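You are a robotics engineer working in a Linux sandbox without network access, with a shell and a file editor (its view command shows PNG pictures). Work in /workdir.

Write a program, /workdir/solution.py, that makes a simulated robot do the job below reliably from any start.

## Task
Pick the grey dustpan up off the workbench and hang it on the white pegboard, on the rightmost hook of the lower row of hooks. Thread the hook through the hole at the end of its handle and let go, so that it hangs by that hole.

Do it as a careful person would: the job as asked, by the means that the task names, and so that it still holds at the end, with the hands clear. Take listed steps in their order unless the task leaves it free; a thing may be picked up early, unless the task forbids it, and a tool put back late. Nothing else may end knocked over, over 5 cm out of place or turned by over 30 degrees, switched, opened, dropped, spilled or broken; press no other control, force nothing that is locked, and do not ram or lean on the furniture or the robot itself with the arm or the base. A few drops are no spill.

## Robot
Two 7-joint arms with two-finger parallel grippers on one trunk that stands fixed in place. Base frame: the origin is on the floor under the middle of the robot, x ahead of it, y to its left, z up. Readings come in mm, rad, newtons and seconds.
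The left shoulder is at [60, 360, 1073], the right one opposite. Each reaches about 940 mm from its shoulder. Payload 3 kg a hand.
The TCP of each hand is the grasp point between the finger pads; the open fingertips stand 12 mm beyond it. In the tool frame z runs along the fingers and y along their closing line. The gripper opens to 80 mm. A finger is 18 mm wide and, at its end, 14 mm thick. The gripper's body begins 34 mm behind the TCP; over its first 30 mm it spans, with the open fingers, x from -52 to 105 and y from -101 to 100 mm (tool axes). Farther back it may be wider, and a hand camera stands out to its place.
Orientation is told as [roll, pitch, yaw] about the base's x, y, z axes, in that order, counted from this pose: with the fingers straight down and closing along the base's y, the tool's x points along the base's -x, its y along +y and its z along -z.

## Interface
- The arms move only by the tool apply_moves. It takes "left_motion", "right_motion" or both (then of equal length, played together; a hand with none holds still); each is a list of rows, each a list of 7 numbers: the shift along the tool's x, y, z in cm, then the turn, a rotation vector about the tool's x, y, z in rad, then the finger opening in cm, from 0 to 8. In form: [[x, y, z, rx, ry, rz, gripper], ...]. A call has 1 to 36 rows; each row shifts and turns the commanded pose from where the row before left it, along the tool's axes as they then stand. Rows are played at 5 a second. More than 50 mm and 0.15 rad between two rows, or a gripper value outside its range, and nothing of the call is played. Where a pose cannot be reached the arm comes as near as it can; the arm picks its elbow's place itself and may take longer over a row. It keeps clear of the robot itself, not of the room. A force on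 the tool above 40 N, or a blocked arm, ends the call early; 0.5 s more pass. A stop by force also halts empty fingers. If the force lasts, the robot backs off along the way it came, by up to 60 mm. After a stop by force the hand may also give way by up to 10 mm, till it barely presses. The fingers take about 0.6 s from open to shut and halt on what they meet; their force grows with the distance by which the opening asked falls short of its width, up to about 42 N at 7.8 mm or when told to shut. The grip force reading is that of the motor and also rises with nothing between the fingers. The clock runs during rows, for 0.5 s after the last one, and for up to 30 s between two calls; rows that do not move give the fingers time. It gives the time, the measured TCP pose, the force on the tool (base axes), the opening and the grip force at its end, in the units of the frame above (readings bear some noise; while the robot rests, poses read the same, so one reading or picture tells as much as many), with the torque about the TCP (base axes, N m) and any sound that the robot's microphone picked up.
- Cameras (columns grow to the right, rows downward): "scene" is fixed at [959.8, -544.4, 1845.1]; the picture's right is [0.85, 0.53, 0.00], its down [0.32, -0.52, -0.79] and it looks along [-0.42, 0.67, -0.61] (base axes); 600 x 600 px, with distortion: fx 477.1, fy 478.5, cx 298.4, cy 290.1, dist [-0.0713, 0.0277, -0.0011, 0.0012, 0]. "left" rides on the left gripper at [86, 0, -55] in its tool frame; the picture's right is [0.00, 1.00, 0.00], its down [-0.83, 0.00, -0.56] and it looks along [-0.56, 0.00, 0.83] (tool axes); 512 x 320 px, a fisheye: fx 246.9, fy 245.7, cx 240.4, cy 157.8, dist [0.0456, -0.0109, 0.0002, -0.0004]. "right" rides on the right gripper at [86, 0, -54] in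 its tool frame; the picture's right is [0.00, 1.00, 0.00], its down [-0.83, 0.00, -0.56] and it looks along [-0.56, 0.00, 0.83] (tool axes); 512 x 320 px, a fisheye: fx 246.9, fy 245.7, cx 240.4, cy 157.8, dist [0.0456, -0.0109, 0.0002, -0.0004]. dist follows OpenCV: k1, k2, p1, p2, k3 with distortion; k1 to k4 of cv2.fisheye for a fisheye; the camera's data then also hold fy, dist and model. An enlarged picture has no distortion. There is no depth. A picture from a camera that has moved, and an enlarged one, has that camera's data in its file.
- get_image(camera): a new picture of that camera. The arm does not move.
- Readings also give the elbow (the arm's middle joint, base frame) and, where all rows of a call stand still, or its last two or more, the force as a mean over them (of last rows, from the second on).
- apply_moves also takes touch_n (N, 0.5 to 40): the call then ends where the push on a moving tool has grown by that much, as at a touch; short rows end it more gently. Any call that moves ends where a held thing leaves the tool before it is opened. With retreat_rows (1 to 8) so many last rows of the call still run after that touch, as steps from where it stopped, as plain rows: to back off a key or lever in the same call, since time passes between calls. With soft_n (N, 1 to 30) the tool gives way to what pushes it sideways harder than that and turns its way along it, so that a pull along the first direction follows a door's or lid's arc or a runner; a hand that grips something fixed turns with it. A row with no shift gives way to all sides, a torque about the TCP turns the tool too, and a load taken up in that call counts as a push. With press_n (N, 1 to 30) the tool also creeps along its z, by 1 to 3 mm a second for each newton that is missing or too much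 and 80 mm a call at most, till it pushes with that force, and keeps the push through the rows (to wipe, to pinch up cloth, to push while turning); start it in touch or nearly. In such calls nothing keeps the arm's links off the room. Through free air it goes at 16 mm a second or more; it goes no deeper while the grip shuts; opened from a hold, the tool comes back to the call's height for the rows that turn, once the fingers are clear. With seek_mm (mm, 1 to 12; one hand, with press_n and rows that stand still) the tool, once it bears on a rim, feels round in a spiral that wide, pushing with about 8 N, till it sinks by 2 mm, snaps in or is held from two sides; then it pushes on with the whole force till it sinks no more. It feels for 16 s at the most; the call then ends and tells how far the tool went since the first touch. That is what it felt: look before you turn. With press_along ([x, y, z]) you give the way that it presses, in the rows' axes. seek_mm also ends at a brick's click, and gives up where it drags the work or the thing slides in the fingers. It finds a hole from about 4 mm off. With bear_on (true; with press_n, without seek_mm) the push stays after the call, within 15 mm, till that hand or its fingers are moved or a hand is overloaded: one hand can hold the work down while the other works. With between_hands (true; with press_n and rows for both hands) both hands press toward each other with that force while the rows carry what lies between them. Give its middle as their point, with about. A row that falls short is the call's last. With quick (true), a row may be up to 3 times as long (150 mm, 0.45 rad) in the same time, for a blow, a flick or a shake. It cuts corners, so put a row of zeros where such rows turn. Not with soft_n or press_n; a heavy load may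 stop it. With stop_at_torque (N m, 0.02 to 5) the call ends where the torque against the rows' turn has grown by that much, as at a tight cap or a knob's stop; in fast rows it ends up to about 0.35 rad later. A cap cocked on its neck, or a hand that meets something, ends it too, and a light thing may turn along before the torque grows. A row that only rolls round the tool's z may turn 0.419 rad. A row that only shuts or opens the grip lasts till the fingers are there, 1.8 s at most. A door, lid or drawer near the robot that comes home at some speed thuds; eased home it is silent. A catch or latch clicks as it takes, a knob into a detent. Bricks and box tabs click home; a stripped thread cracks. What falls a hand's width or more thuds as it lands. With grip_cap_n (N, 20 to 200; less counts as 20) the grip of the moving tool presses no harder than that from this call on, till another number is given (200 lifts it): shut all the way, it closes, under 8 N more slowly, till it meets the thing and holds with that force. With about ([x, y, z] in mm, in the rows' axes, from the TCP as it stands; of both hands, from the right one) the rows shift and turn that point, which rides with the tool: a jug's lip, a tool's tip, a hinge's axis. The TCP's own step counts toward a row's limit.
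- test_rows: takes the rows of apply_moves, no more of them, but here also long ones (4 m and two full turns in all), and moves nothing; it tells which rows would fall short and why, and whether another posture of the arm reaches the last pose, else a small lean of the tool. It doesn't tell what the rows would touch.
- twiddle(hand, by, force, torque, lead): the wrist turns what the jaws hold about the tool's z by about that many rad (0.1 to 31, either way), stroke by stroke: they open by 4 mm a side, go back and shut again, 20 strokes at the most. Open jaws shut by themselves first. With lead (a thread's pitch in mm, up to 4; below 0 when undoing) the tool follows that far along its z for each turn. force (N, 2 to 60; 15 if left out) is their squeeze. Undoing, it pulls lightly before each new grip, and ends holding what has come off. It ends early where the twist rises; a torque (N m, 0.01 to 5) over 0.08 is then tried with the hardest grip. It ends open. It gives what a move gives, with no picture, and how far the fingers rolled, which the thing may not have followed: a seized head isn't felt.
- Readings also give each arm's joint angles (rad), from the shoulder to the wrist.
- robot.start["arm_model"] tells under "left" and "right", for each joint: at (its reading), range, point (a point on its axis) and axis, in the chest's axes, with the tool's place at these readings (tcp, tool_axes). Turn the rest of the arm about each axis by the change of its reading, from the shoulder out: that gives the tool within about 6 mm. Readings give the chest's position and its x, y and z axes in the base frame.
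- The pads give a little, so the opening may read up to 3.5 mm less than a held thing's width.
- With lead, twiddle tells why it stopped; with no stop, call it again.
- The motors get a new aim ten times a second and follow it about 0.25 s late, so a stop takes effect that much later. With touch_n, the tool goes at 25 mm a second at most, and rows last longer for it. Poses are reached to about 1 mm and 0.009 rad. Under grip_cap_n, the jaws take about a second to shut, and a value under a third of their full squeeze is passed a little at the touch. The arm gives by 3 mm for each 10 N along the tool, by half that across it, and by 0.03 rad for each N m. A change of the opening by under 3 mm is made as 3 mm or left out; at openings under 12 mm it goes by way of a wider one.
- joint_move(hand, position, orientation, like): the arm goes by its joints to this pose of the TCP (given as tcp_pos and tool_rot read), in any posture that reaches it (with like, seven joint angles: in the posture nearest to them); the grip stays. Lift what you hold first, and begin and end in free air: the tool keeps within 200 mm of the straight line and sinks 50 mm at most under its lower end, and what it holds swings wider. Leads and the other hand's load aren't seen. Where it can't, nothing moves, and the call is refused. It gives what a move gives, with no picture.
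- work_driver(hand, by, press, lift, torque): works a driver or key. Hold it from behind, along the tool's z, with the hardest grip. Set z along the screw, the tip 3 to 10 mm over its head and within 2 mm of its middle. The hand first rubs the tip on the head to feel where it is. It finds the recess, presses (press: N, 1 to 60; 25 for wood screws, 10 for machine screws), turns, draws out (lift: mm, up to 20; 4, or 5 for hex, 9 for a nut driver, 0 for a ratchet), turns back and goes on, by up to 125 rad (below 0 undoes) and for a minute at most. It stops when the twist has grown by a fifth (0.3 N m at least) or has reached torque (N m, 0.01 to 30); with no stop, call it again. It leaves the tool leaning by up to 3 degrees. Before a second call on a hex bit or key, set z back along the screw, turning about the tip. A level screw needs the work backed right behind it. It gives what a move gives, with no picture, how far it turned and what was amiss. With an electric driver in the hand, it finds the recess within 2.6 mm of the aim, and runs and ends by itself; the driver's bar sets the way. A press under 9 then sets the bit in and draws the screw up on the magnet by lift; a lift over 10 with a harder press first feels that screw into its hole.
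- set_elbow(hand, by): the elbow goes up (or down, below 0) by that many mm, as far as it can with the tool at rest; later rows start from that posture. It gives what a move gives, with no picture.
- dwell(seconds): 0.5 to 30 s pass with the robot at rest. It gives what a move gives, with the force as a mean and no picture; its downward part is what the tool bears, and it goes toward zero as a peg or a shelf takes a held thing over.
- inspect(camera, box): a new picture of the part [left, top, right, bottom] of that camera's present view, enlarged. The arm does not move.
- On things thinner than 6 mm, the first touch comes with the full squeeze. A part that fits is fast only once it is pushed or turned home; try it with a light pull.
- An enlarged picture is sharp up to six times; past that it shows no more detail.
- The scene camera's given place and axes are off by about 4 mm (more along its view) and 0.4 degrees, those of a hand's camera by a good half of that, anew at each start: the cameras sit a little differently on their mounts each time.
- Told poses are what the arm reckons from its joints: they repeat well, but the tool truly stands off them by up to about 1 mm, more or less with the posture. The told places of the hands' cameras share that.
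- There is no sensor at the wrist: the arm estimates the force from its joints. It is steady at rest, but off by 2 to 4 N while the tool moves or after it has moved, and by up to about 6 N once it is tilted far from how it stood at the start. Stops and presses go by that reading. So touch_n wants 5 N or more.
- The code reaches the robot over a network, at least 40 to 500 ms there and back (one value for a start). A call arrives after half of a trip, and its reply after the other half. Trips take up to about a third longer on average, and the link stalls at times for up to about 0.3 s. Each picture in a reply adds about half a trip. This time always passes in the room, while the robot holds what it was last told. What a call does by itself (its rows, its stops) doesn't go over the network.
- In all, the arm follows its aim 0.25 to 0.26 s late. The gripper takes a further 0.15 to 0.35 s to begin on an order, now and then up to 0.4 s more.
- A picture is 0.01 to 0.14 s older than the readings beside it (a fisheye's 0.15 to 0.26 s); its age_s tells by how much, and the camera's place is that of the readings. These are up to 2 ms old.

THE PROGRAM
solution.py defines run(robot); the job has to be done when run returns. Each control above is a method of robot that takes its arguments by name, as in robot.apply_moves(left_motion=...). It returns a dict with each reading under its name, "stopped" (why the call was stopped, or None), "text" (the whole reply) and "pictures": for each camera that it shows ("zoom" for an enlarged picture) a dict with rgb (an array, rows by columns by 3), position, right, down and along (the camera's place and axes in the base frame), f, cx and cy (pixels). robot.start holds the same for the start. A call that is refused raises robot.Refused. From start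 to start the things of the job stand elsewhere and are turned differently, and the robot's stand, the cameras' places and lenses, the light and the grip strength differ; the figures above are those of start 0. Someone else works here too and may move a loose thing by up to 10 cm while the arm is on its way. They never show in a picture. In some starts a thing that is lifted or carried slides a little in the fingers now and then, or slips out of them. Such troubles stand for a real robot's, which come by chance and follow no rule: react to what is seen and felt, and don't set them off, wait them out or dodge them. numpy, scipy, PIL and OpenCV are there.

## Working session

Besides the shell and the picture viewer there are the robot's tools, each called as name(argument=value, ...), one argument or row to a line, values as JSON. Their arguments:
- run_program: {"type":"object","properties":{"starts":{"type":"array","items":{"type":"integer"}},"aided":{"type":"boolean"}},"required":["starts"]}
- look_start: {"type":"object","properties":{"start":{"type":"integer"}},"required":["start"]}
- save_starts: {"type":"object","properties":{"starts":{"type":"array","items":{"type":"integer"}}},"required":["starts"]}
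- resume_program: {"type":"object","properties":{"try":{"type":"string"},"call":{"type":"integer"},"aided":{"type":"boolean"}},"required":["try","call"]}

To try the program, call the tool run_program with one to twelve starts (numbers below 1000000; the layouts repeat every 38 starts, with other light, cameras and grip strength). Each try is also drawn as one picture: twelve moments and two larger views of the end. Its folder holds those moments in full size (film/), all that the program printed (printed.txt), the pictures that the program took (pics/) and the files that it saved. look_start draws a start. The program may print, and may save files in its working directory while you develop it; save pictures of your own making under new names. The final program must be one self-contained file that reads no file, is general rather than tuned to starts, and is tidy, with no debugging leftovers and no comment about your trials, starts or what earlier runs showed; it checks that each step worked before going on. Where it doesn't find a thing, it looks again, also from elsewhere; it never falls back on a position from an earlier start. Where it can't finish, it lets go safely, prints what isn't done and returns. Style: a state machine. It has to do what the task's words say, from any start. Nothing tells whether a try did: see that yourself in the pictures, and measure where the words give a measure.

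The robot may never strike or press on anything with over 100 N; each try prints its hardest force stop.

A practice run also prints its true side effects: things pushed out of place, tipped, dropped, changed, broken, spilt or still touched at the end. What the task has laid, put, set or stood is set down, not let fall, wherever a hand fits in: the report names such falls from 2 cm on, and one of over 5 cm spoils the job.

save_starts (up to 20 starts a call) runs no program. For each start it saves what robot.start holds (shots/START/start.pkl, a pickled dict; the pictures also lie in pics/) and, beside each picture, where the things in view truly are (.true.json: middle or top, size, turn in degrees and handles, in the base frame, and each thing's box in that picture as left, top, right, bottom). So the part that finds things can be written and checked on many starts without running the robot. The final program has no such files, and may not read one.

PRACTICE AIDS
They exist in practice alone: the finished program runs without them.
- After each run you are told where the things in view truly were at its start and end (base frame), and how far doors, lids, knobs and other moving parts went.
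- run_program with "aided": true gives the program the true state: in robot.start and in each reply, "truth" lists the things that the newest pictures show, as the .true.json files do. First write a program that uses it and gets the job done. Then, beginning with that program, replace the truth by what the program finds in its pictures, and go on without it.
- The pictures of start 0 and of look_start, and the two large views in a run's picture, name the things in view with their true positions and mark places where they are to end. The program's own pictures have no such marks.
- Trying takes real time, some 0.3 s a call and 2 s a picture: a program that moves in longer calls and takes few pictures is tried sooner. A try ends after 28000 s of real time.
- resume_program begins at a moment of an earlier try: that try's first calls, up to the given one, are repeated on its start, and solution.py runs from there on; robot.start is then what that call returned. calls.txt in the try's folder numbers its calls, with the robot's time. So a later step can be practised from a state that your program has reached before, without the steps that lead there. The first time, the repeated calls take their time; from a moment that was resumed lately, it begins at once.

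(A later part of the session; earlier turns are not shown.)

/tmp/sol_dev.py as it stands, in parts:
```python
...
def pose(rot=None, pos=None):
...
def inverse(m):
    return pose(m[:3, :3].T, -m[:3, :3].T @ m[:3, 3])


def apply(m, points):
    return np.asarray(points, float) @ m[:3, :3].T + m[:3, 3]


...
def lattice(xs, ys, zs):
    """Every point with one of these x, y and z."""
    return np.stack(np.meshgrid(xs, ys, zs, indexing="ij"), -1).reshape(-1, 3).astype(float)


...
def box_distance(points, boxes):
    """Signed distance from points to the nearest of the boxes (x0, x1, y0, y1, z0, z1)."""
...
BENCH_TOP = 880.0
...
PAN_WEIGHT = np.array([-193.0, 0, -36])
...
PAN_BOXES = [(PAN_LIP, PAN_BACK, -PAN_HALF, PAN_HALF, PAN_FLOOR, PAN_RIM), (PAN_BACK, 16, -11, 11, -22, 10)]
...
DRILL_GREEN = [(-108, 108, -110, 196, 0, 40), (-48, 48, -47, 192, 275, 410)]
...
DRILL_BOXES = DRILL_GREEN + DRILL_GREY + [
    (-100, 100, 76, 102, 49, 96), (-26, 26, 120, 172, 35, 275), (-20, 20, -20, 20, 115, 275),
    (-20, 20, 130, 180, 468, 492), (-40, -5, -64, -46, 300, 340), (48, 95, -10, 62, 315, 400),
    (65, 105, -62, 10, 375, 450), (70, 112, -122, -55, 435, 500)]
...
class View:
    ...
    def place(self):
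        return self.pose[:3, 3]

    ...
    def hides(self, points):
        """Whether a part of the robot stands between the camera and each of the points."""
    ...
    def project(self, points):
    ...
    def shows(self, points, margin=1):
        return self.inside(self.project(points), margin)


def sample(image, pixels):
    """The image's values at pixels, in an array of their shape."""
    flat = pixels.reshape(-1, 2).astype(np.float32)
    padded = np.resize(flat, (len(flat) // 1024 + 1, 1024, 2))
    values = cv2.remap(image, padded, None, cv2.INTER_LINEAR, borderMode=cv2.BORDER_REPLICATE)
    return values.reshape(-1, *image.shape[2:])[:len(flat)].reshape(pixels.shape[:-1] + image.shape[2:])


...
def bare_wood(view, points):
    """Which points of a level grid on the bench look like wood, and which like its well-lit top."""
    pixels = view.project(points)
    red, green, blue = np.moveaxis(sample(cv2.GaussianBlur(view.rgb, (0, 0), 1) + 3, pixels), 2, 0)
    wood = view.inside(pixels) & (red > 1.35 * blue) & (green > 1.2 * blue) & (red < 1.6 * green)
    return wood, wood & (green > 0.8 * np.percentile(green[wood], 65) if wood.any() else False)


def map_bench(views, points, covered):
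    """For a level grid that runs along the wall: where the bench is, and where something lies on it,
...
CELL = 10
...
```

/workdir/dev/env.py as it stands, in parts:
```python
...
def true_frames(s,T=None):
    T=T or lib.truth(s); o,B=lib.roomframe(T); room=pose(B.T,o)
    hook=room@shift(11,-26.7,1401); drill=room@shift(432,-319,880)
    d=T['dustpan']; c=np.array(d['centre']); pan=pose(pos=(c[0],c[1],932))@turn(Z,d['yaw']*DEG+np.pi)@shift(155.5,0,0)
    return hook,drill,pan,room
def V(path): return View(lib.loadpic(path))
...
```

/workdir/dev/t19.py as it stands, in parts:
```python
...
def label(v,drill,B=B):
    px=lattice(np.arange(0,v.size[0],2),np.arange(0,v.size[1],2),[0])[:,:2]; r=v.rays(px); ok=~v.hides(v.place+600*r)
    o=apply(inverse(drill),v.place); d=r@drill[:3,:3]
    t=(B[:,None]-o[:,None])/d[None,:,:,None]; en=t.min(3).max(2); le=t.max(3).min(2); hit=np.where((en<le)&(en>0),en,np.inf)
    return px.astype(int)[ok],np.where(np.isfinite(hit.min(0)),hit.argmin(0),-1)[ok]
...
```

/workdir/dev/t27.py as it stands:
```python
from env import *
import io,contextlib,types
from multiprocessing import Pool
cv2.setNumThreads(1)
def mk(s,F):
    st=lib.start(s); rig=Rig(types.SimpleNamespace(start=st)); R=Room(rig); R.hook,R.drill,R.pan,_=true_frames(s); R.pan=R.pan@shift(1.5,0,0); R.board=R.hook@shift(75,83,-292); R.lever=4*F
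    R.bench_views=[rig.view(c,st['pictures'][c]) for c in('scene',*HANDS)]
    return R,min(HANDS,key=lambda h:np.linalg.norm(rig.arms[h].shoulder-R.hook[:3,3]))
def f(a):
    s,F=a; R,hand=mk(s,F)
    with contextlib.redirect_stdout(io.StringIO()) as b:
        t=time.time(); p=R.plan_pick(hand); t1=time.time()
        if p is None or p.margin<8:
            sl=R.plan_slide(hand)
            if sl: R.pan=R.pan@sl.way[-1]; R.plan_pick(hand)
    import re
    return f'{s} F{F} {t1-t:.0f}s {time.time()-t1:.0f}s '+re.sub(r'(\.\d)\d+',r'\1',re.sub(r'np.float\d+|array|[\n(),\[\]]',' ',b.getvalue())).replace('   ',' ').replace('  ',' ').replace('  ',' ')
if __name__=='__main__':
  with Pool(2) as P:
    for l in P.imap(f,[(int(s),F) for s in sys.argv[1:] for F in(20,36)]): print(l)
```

```bash
cd /workdir; sed -n '/^def bare_wood/,/^def pan_guesses/p' src/60_find.py; cat src/50_camera.py | sed -n 1,95p; ls runs/039_start131/pics/*.png | xargs -n1 basename | grep -E "scene|left" | tr '\n' ' '; python3 - <<'E'
import cv2,numpy as np,glob
d='runs/039_start131/pics/'
S=sorted(glob.glob(d+'*_scene.png'))[:4]
cv2.imwrite('dev/a.jpg',np.hstack([cv2.imread(s)[150:600,100:600] for s in S]))
E
```

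```text
def bare_wood(view, points):
    """Which points of a level grid on the bench look like wood, and which like its well-lit top."""
    pixels = view.project(points)
    red, green, blue = np.moveaxis(sample(cv2.GaussianBlur(view.rgb, (0, 0), 1) + 3, pixels), 2, 0)
    wood = view.inside(pixels) & (red > 1.35 * blue) & (green > 1.2 * blue) & (red < 1.6 * green)
    return wood, wood & (green > 0.8 * np.percentile(green[wood], 65) if wood.any() else False)


def map_bench(views, points, covered):
    """For a level grid that runs along the wall: where the bench is, and where something lies on it,
    apart from what is known to cover it."""
    wood, top = np.moveaxis([bare_wood(view, points) for view in views], 1, 0)
    top = ndimage.binary_opening(top.sum(0) >= 2, np.ones((4, 4)))
    bench = np.zeros(covered.shape, bool)
    if top.any():
        patches = ndimage.label(top | ndimage.binary_dilation(covered, iterations=6))[0]
        own = patches == np.bincount(patches[top]).argmax()
        bench[ndimage.find_objects((top & own).astype(int))[0]] = True
    return bench, ndimage.binary_opening(bench & ~covered & ~wood.any(0), np.ones((4, 4)))


# ------------------------------------------------------------------ finding the dustpan

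def pan_guesses(views, count):


# ------------------------------------------------------------------ pictures

HAND_EYE = pose(orthonormal(np.array([[0, 1, 0], [-0.83, 0, -0.56], [-0.56, 0, 0.83]]).T), (86, 0, -55))


class View:
    """One picture with its camera. The camera's x is the picture's right and its z the line of sight."""

    def __init__(self, picture, cover=np.zeros((0, 4)), mount_error=np.eye(4)):
        self.cover = cover
        self.rgb = np.asarray(picture["rgb"], np.float32)
        self.size = np.array(self.rgb.shape[1::-1])
        self.free = np.ones(self.rgb.shape[:2] + (1,), np.float32)
        axes = np.array([picture["right"], picture["down"], picture["along"]], float)
        self.pose = pose(orthonormal(axes.T), picture["position"]) @ mount_error
        self.focal = np.array([picture["f"], picture.get("fy") or picture["f"]])
        self.centre = np.array([picture["cx"], picture["cy"]])
        self.fisheye = picture.get("model") == "fisheye"
        self.dist = np.zeros(5) if picture.get("dist") is None else np.array(picture["dist"], float)

    @property
    def place(self):
        return self.pose[:3, 3]

    @cached_property
    def slopes(self):
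        return slopes(self.rgb, 1.3) * self.free

    def masked(self, free):
        """The same picture, of which only the pixels marked as free count."""
        view = copy.copy(self)
        view.free = free[..., None].astype(np.float32)
        view.slopes = self.slopes * view.free
        return view

    def hides(self, points):
        """Whether a part of the robot stands between the camera and each of the points."""
        sight = np.asarray(points, float) - self.place
        length = np.linalg.norm(sight, axis=-1, keepdims=True)
        centres = self.cover[:, :3] - self.place
        along = sight / length @ centres.T
        return ((along > 0) & (along < length)
                & ((centres ** 2).sum(1) - along ** 2 < self.cover[:, 3] ** 2)).any(-1)

    def project(self, points):
        local = (np.asarray(points, float) - self.place) @ self.pose[:3, :3]
        across, depth = local[..., :2], local[..., 2:]
        if self.fisheye:
            radius = np.linalg.norm(across, axis=-1, keepdims=True) + 1e-9
            angle = np.minimum(np.arctan2(radius, depth), 1.7)
            flat = across / radius * angle * np.polyval([*self.dist[3::-1], 1], angle ** 2)
        else:
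            flat = np.where(depth > 1, across / np.maximum(depth, 1), 30.0)
            if self.dist.any():
                k1, k2, p1, p2, k3 = self.dist
                x, y = flat[..., :1], flat[..., 1:]
                square = np.minimum(x * x + y * y, 2)
                flat = (flat * np.polyval([k3, k2, k1, 1], square) + 2 * flat * (p1 * y + p2 * x)
                        + square * (p2, p1))
        return flat * self.focal + self.centre

    def rays(self, pixels):
        pixels = np.ascontiguousarray(pixels, float).reshape(-1, 1, 2)
        matrix = np.array([[self.focal[0], 0, self.centre[0]], [0, self.focal[1], self.centre[1]], [0, 0, 1]])
        undistort = cv2.fisheye.undistortPoints if self.fisheye else cv2.undistortPoints
        flat = undistort(pixels, matrix, self.dist).reshape(-1, 2)
        return unit(np.c_[flat, np.ones(len(flat))] @ self.pose[:3, :3].T)

    def inside(self, pixels, margin=1):
        return ((pixels >= margin) & (pixels <= self.size - 1 - margin)).all(-1)

    def shows(self, points, margin=1):
        return self.inside(self.project(points), margin)


def sample(image, pixels):
    """The image's values at pixels, in an array of their shape."""
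    flat = pixels.reshape(-1, 2).astype(np.float32)
    padded = np.resize(flat, (len(flat) // 1024 + 1, 1024, 2))
    values = cv2.remap(image, padded, None, cv2.INTER_LINEAR, borderMode=cv2.BORDER_REPLICATE)
    return values.reshape(-1, *image.shape[2:])[:len(flat)].reshape(pixels.shape[:-1] + image.shape[2:])


def looking_at(target, place, up):
    """The tool's pose that has its camera at place, facing target, with the camera's side toward up."""
    along = unit(np.asarray(target, float) - place)
    right = unit(np.cross(along, up))
    return pose(np.array([right, np.cross(along, right), along]).T, place) @ inverse(HAND_EYE)
000_left.png 000_scene.png 205_scene.png 206_left.png 228_scene.png 229_left.png 250_scene.png 251_left.png 258_scene.png 259_left.png 264_scene.png 265_left.png 270_scene.png 271_left.png 277_scene.png 278_left.png 284_scene.png 285_left.png 288_scene.png 289_left.png 292_scene.png 293_left.png 300_scene.png 301_left.png 306_scene.png 307_left.png 
```

View /workdir/dev/a.jpg

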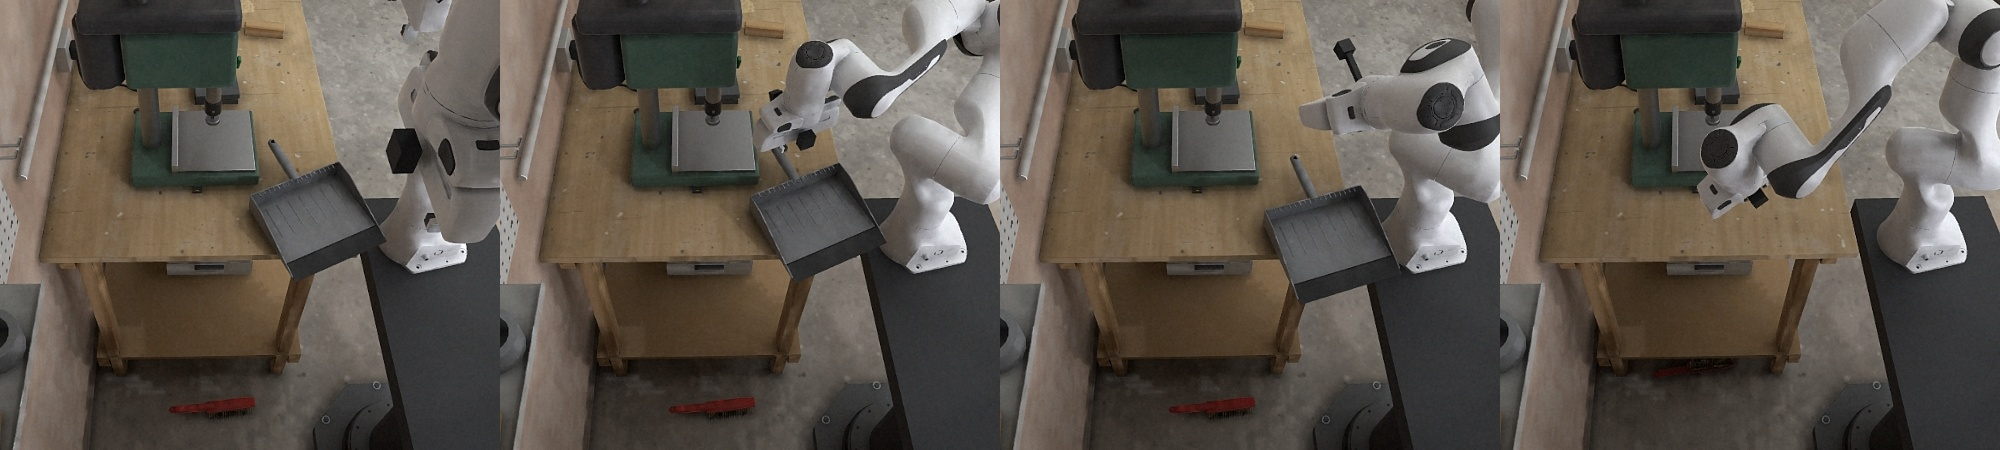

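```bash
cd /workdir; cat > dev/t49.py <<'E'
from t27 import *
import os,re
def sets():
    for s in sorted(int(d) for d in os.listdir('/workdir/shots')): yield s,None,0
    for d in sorted(glob.glob('/workdir/runs/0[23]*_start*')):
        S=sorted(glob.glob(d+'/pics/*_scene.png'))[1:5]
        for k in range(len(S)): yield int(d.split('start')[1]),S[:k+1],k+1
def load(a):
    s,S,k=a; base=s if os.path.exists(f'/workdir/shots/{s}') else s%38
    R,hand=mk(base,30); room=true_frames(base)[3]
    if S:
        d=os.path.dirname(S[0]); R.bench_views=[V(f'{d}/000_{c}.png') for c in('scene','left','right')]
        for p in S:
            n=int(os.path.basename(p)[:3]); fs=[p,f'{d}/{n+1:03d}_left.png',f'{d}/{n+2:03d}_right.png']
            R.bench_views+=[V(f) for f in fs if os.path.exists(f)]
    return R,room
def f(a):
    R,room=load(a)
    middle=pose(R.board[:3,:3],(*apply(R.pan,PAN_WEIGHT)[:2],BENCH_TOP)); cells=np.arange(-500,501,CELL)
    grid=apply(middle,lattice(cells,cells,[0])).reshape(len(cells),len(cells),3)
    covered=box_distance(apply(inverse(R.pan),grid+40*Z),PAN_BOXES)<25
    drill=box_distance(apply(inverse(R.drill),grid+10*Z),DRILL_GREEN[:1])
    bench,things=map_bench(R.bench_views,grid,covered|(drill<25))
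    if not bench.any(): return a,None,None
    p=apply(inverse(room),grid[bench]); return a,np.r_[p.min(0)[:2],p.max(0)[1]].round(),apply(inverse(room),middle[:3,3])[:2].round()
if __name__=='__main__':
  with Pool(2) as P: res=P.map(f,list(sets()))
  for kind in(0,1):
    r=[x for x in res if bool(x[0][2])==kind]; e=np.array([x[1] for x in r if x[1] is not None]); print('runs' if kind else 'starts',len(r),len(e)); print(np.percentile(e,[0,2,10,25,50,75,90,98,100],axis=0).T)
  w=np.array([x[2] for x in res if x[2] is not None]); print('weight',w.min(0),w.max(0))
  pickle.dump(res,open('/tmp/t49.pkl','wb'))
E
cd dev; time OMP_NUM_THREADS=1 python3 t49.py
```

```text
multiprocessing.pool.RemoteTraceback: 
"""
Traceback (most recent call last):
  File "/workdir/dev/t49.py", line 18, in f
    R,room=load(a)
           ~~~~^^^
  File "/workdir/dev/t49.py", line 12, in load
    d=os.path.dirname(S[0]); R.bench_views=[V(f'{d}/000_{c}.png') for c in('scene','left','right')]
                                            ~^^^^^^^^^^^^^^^^^^^^
  File "/workdir/dev/env.py", line 12, in V
    def V(path): return View(lib.loadpic(path))
                             ~~~~~~~~~~~^^^^^^
  File "/workdir/dev/lib.py", line 40, in loadpic
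    p=json.load(open(path[:-4]+'.json')); p['rgb']=cv2.imread(path)[:,:,::-1].copy(); return p
                ~~~~^^^^^^^^^^^^^^^^^^^
FileNotFoundError: [Errno 2] No such file or directory: '/workdir/runs/021_start5/pics/000_scene.json'
"""

The above exception was the direct cause of the following exception:

Traceback (most recent call last):
  File "/workdir/dev/t49.py", line 27, in <module>
    with Pool(2) as P: res=P.map(f,list(sets()))
                           ~~~~~^^^^^^^^^^^^^^^^
FileNotFoundError: [Errno 2] No such file or directory: '/workdir/runs/021_start5/pics/000_scene.json'

real	0m11.265s
user	0m14.983s
sys	0m3.043s
```

```bash
cd /workdir/dev; sed -i "s#        S=sorted(glob.glob(d+'/pics/\*_scene.png'))\[1:5\]#        S=sorted(glob.glob(d+'/pics/*_scene.png'))[1:5] if os.path.exists(d+'/pics/000_scene.json') else []#" t49.py; time OMP_NUM_THREADS=1 python3 t49.py; python3 - <<'E'
import pickle,numpy as np
r=pickle.load(open('/tmp/t49.pkl','rb'))
e=np.array([x[1] for x in r if x[1] is not None]); m=np.median(e,0)
for a,b,w in r:
    if b is not None and ((b-m)*[-1,-1,1]>25)[:2].any(): print(a[0],a[2],b,end='; ')
E
```

```text
starts 126 126
[[ 115.    116.5   126.    131.    135.    136.    141.    145.    151.  ]
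 [-697.   -680.   -651.5  -642.   -636.5  -632.   -628.   -623.5  -570.  ]
 [-140.   -126.5  -101.    -79.    -49.    -33.25   22.5    62.     66.  ]]
runs 90 90
[[-170.   -150.    -36.     85.    125.    131.    135.    138.22  140.  ]
 [-851.   -851.   -744.   -671.   -644.   -635.5  -630.   -626.24 -570.  ]
 [-105.   -105.    -89.2   -67.75  -41.    -40.    -23.     -9.2    75.  ]]
weight [ 175. -605.] [ 455. -391.]
9 0 [ 127. -667.  -97.]; 201 0 [ 124. -679.  -59.]; 215 0 [ 141. -691.  -61.]; 219 0 [ 134. -667.  -87.]; 237 0 [ 117. -677.  -97.]; 263 0 [ 129. -681. -101.]; 273 0 [ 138. -675.  -45.]; 275 0 [ 127. -697.  -97.]; 34 1 [ 131. -668.  -88.]; 34 2 [ 131. -668.  -88.]; 34 3 [ 131. -668.  -88.]; 34 4 [ 131. -668.  -88.]; 24 1 [ 125. -671.  -41.]; 24 2 [ 125. -761.  -41.]; 24 3 [ 125. -851.  -41.]; 24 4 [ 125. -851.  -41.]; 26 2 [ 125. -744.  -74.]; 26 3 [ 125. -744.  -74.]; 26 4 [ 125. -744.  -74.]; 36 1 [ -75. -633.  -23.]; 24 1 [ 125. -671.  -41.]; 24 2 [ 125. -851.  -41.]; 26 2 [ 125. -744.  -74.]; 24 1 [ 125. -671.  -41.]; 82 1 [ 131. -672.  -42.]; 82 2 [ 131. -672.  -42.]; 107 1 [ 135. -671.  -41.]; 107 2 [ 135. -671.  -41.]; 108 1 [ 128. -668.  -38.]; 108 2 [ 128. -668.  -38.]; 108 3 [ 128. -668.  -38.]; 108 4 [ 118. -668.  -38.]; 114 2 [ 131. -673.  -53.]; 114 3 [ 131. -673.  -53.]; 118 2 [ 129. -675. -105.]; 118 3 [ 129. -825. -105.]; 118 4 [ 129. -825. -105.]; 146 1 [ -52. -648.  -38.]; 78 2 [ 135. -737.  -57.]; 81 1 [ 124. -710. -100.]; 81 2 [ 124. -730. -100.]; 81 3 [ 124. -830. -100.]; 81 4 [ 124. -830. -100.]; 112 1 [ -25. -643.  -23.]; 112 2 [ -45. -643.  -23.]; 112 3 [ -45. -643.  -23.]; 112 4 [ -45. -643.  -23.]; 55 1 [  -5. -634.  -44.]; 55 2 [ -35. -634.  -44.]; 55 3 [ -35. -634.  -44.]; 55 4 [ -35. -634.  -44.]; 74 1 [  35. -633.  -23.]; 112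 1 [ -25. -643.  -23.]; 112 2 [ -35. -643.  -23.]; 122 1 [ -55. -630.  -40.]; 131 1 [   5. -634.  -44.]; 131 2 [ -35. -634.  -44.]; 131 3 [ -35. -634.  -44.]; 131 4 [ -35. -634.  -44.]; 142 1 [-150. -638.  -18.]; 160 2 [  85. -630.  -40.]; 160 3 [  85. -630.  -40.]; 160 4 [  85. -630.  -40.]; 180 1 [-150. -628.  -18.]; 180 2 [-170. -638.  -18.]; 226 1 [ -34. -643.  -23.]; 
real	0m11.930s
user	0m17.108s
sys	0m3.519s
```

```bash
cd /workdir; cat > dev/t50.py <<'E'
from t49 import *
def f(a):
    R,room=load(a)
    middle=pose(R.board[:3,:3],(*apply(R.pan,PAN_WEIGHT)[:2],BENCH_TOP)); cells=np.arange(-500,501,CELL)
    grid=apply(middle,lattice(cells,cells,[0])).reshape(len(cells),len(cells),3)
    covered=box_distance(apply(inverse(R.pan),grid+40*Z),PAN_BOXES)<25
    covered|=box_distance(apply(inverse(R.drill),grid+10*Z),DRILL_GREEN[:1])<25
    views=R.bench_views
    wood,top=np.moveaxis([bare_wood(v,grid) for v in views],1,0)
    places=np.array([v.place for v in views]); grp=(spatial.distance.cdist(places,places)<150).argmax(1)
    seen=np.array([v.shows(grid)&~v.hides(grid) for v in views])
    G=lambda m:np.array([m[grp==g].any(0) for g in np.unique(grp)])
    T,W,S=G(top),G(wood),G(seen); good=W.sum((1,2))>300
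    veto=(S&~W)[good].sum(0); veto2=(S&~T)[good].sum(0)
    out=[]
    for t in (T.sum(0)>=2,(T.sum(0)>=2)&(veto==0),(T.sum(0)>=2)&(T.sum(0)>=2*veto+1),(T.sum(0)>=2)&(veto2==0)):
        t=ndimage.binary_opening(t,np.ones((4,4))); bench=np.zeros(covered.shape,bool)
        if not t.any(): out.append([np.nan]*3); continue
        patches=ndimage.label(t|ndimage.binary_dilation(covered,iterations=6))[0]
        own=patches==np.bincount(patches[t]).argmax(); bench[ndimage.find_objects((t&own).astype(int))[0]]=True
        p=apply(inverse(room),grid[bench]); out.append(np.r_[p.min(0)[:2],p.max(0)[1]].round())
    return a,np.array(out)
if __name__=='__main__':
  with Pool(2) as P: res=P.map(f,list(sets()))
  for v in range(4):
    for kind in(0,1):
      e=np.array([x[1][v] for x in res if bool(x[0][2])==kind]); print(v,'runs' if kind else 'starts',np.isnan(e[:,0]).sum(),*np.nanpercentile(e,[0,2,10,50,90,98,100],axis=0).T.round())
E
cd dev; time OMP_NUM_THREADS=1 python3 t50.py
```

```text
0 starts 0 [115. 116. 126. 135. 141. 145. 151.] [-697. -680. -652. -636. -628. -624. -570.] [-140. -126. -101.  -49.   22.   62.   66.]
0 runs 0 [ 86.  95. 105. 126. 135. 139. 140.] [-730. -710. -672. -644. -630. -626. -570.] [-105. -105.  -89.  -41.  -23.   -9.   75.]
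1 starts 0 [125. 126. 130. 138. 395. 586. 660.] [-646. -642. -639. -631. -621. -274.  -48.] [-484. -409. -242.  -97.   22.   59.   66.]
1 runs 0 [128. 128. 134. 145. 451. 686. 705.] [-640. -640. -635. -631. -561. -433. -320.] [-443. -347. -285. -148.  -23.   -9.   65.]
2 starts 0 [125. 126. 130. 138. 395. 586. 660.] [-646. -642. -639. -631. -621. -274.  -48.] [-484. -409. -242.  -97.   22.   59.   66.]
2 runs 0 [115. 116. 128. 135. 149. 268. 385.] [-710. -652. -641. -634. -623. -550. -550.] [-222. -195. -151.  -44.  -23.   -9.   65.]
3 starts 0 [126. 131. 134. 143. 395. 586. 660.] [-646. -642. -639. -631. -621. -274.  -48.] [-484. -439. -298. -130.   -2.   42.   54.]
3 runs 0 [134. 134. 135. 153. 595. 686. 705.] [-640. -640. -635. -631. -561. -433. -320.] [-452. -438. -315. -240.  -23.  -22.   45.]
real	0m15.984s
user	0m25.223s
sys	0m4.994s
```

```bash
cd /workdir; cat > dev/t50.py <<'E'
from t49 import *
def f(a,draw=False):
    R,room=load(a)
    middle=pose(R.board[:3,:3],(*apply(R.pan,PAN_WEIGHT)[:2],BENCH_TOP)); cells=np.arange(-500,501,CELL)
    grid=apply(middle,lattice(cells,cells,[0])).reshape(len(cells),len(cells),3)
    covered=box_distance(apply(inverse(R.pan),grid+40*Z),PAN_BOXES)<25
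    covered|=box_distance(apply(inverse(R.drill),grid+10*Z),DRILL_GREEN[:1])<25
    views=R.bench_views
    wood,top=np.moveaxis([bare_wood(v,grid) for v in views],1,0)
    places=np.array([v.place for v in views]); grp=(spatial.distance.cdist(places,places)<150).argmax(1)
    def free(v):
        rays=grid+np.arange(20,500,30)[:,None,None,None]*(v.place-grid)/(v.place[2]-BENCH_TOP)
        return v.shows(grid)&~v.hides(grid)&(box_distance(apply(inverse(R.drill),rays),DRILL_BOXES).min(0)>15)&(box_distance(apply(inverse(R.pan),rays[:2]),PAN_BOXES).min(0)>15)
    seen=np.array([free(v) for v in views])
    G=lambda m:np.array([m[grp==g].any(0) for g in np.unique(grp)])
    T,W,S=G(top),G(wood),G(seen); good=W.sum((1,2))>300
    veto=(S&~W)[good].sum(0)
    if draw:
        im=lambda m:np.repeat(m[...,None],3,2)*np.uint8(255)
        return [np.dstack([T[i],W[i],S[i]&~W[i]]).astype(np.uint8)*255 for i in range(3)]+[im(T.sum(0)>=2),im((T.sum(0)>=2)&(veto==0))]
    out=[]
    for t in (T.sum(0)>=2,(T.sum(0)>=2)&(veto==0),(T.sum(0)>=2)&(T.sum(0)>=2*veto+1)):
        t=ndimage.binary_opening(t,np.ones((4,4))); bench=np.zeros(covered.shape,bool)
        if not t.any(): out.append([np.nan]*3); continue
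        patches=ndimage.label(t|ndimage.binary_dilation(covered,iterations=6))[0]
        own=patches==np.bincount(patches[t]).argmax(); bench[ndimage.find_objects((t&own).astype(int))[0]]=True
        p=apply(inverse(room),grid[bench]); out.append(np.r_[p.min(0)[:2],p.max(0)[1]].round())
    return a,np.array(out)
if __name__=='__main__':
  with Pool(2) as P: res=P.map(f,list(sets()))
  for v in range(3):
    for kind in(0,1):
      e=np.array([x[1][v] for x in res if bool(x[0][2])==kind]); print(v,'runs' if kind else 'starts',np.isnan(e[:,0]).sum(),*np.nanpercentile(e,[0,2,10,50,90,98,100],axis=0).T.round())
  bad=[x for x in res if not x[0][2] and (x[1][1][0]>170 or x[1][1][1]>-600)]; print([(x[0][0],x[1][1].tolist()) for x in bad])
  I=[np.hstack([np.pad(i,((2,2),(2,2),(0,0)),constant_values=100) for i in f(x[0],True)]) for x in bad[:8]]
  if I: I+=[I[0]*0]*(8-len(I)); cv2.imwrite('a.jpg',cv2.resize(np.hstack([np.vstack(I[:4]),np.vstack(I[4:])]),None,fx=1.7,fy=1.7))
E
cd dev; time OMP_NUM_THREADS=1 python3 t50.py
```

```text
0 starts 0 [115. 116. 126. 135. 141. 145. 151.] [-697. -680. -652. -636. -628. -624. -570.] [-140. -126. -101.  -49.   22.   62.   66.]
0 runs 0 [ 86.  95. 105. 126. 135. 139. 140.] [-730. -710. -672. -644. -630. -626. -570.] [-105. -105.  -89.  -41.  -23.   -9.   75.]
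1 starts 0 [117. 125. 128. 135. 144. 146. 151.] [-657. -648. -642. -633. -622. -525. -306.] [-142. -132. -102.  -49.   22.   62.   66.]
1 runs 0 [115. 125. 131. 135. 151. 218. 235.] [-662. -648. -641. -633. -624. -567. -560.] [-305. -193. -115.  -42.  -23.   -9.   75.]
2 starts 0 [117. 125. 128. 135. 144. 146. 151.] [-657. -648. -642. -633. -622. -525. -306.] [-142. -132. -102.  -49.   22.   62.   66.]
2 runs 0 [115. 115. 128. 135. 139. 151. 225.] [-710. -662. -651. -634. -624. -618. -560.] [-151. -136. -100.  -42.  -23.   -9.   75.]
[(8, [145.0, -550.0, -140.0]), (12, [135.0, -545.0, 55.0]), (21, [145.0, -542.0, -142.0]), (27, [142.0, -306.0, -106.0]), (32, [138.0, -498.0, -38.0]), (209, [140.0, -594.0, -104.0]), (231, [146.0, -508.0, 22.0]), (244, [134.0, -553.0, -33.0])]
real	0m36.428s
user	1m1.819s
sys	0m5.187s
```

View /workdir/dev/a.jpg

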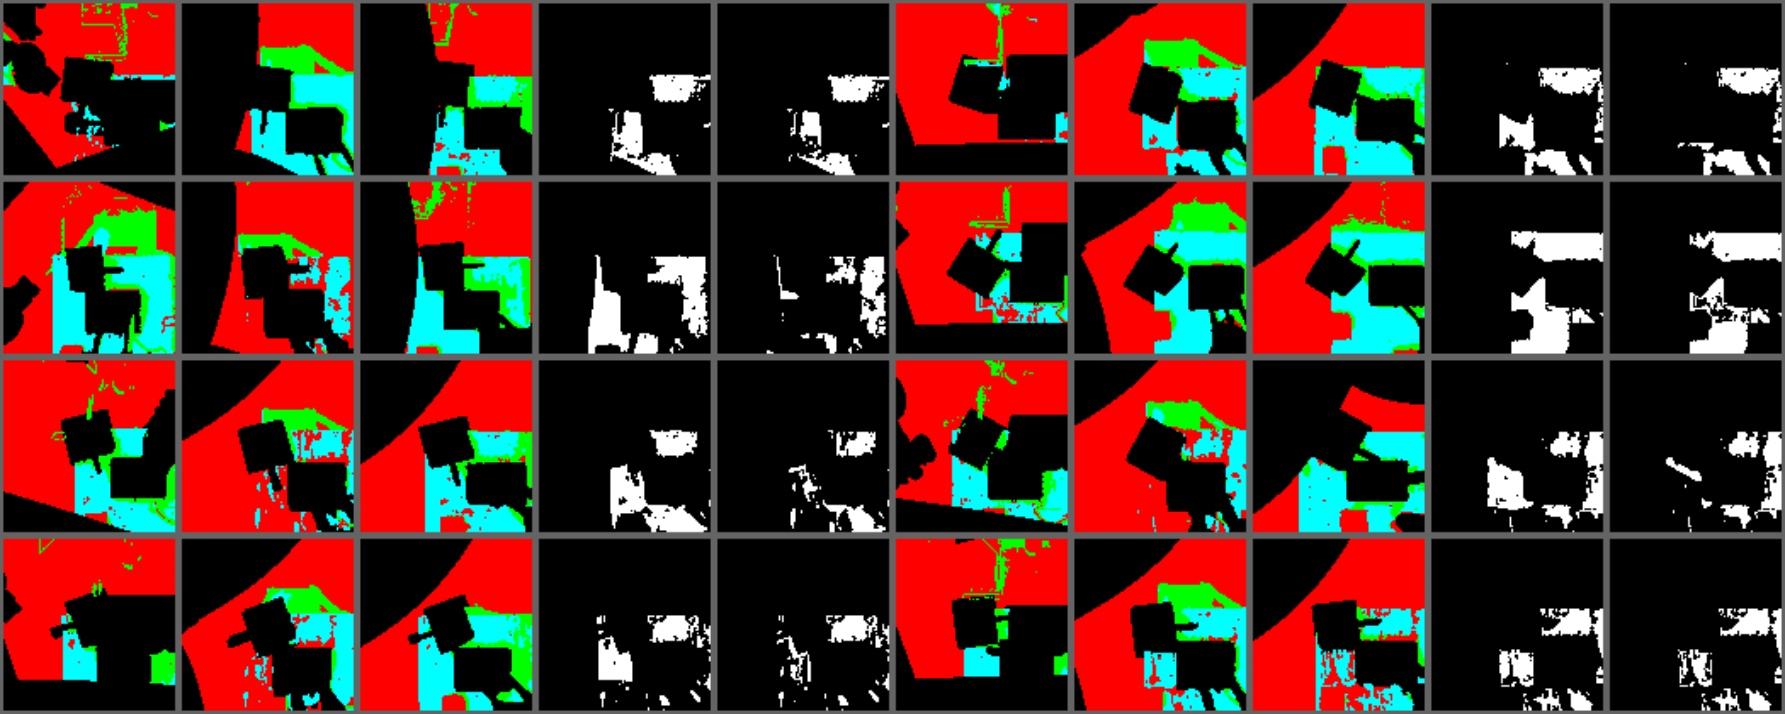

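```bash
cd /workdir; python3 - <<'E'
s=open('dev/t50.py').read()
s=s.replace("    for t in (T.sum(0)>=2,(T.sum(0)>=2)&(veto==0),(T.sum(0)>=2)&(T.sum(0)>=2*veto+1)):","""    def warm(v):
        r,g,b=np.moveaxis(sample(cv2.GaussianBlur(v.rgb,(0,0),1)+3,v.project(grid)),2,0); return r/b
    wm=np.array([warm(v) for v in views])
    for t in [(T.sum(0)>=2)&~(S&~G(wm>k)).any(0) for k in(1.3,1.25,1.2)]:""")
s=s[:s.index("  bad=")]
open('dev/t51.py','w').write(s)
E
cd dev; time OMP_NUM_THREADS=1 python3 t51.py
```

```text
0 starts 0 [116. 122. 126. 135. 142. 145. 151.] [-679. -654. -643. -634. -625. -564. -498.] [-140. -126. -101.  -49.   22.   62.   66.]
0 runs 0 [ 86. 115. 125. 135. 139. 154. 216.] [-662. -655. -645. -634. -624. -612. -560.] [-200. -173. -105.  -42.  -23.   -9.   75.]
1 starts 0 [116. 119. 126. 135. 142. 145. 151.] [-679. -654. -643. -634. -626. -621. -570.] [-140. -126. -101.  -49.   22.   62.   66.]
1 runs 0 [ 86.  95. 124. 135. 139. 154. 216.] [-668. -668. -645. -634. -624. -612. -570.] [-200. -169. -100.  -42.  -23.   -9.   75.]
2 starts 0 [115. 116. 126. 135. 141. 145. 151.] [-679. -656. -644. -635. -627. -624. -570.] [-140. -126. -101.  -49.   22.   62.   66.]
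2 runs 0 [ 86.  95. 115. 131. 139. 154. 216.] [-668. -668. -651. -637. -630. -614. -570.] [-200. -163. -100.  -42.  -23.   -9.   75.]
real	0m33.372s
user	0m59.554s
sys	0m3.327s
```

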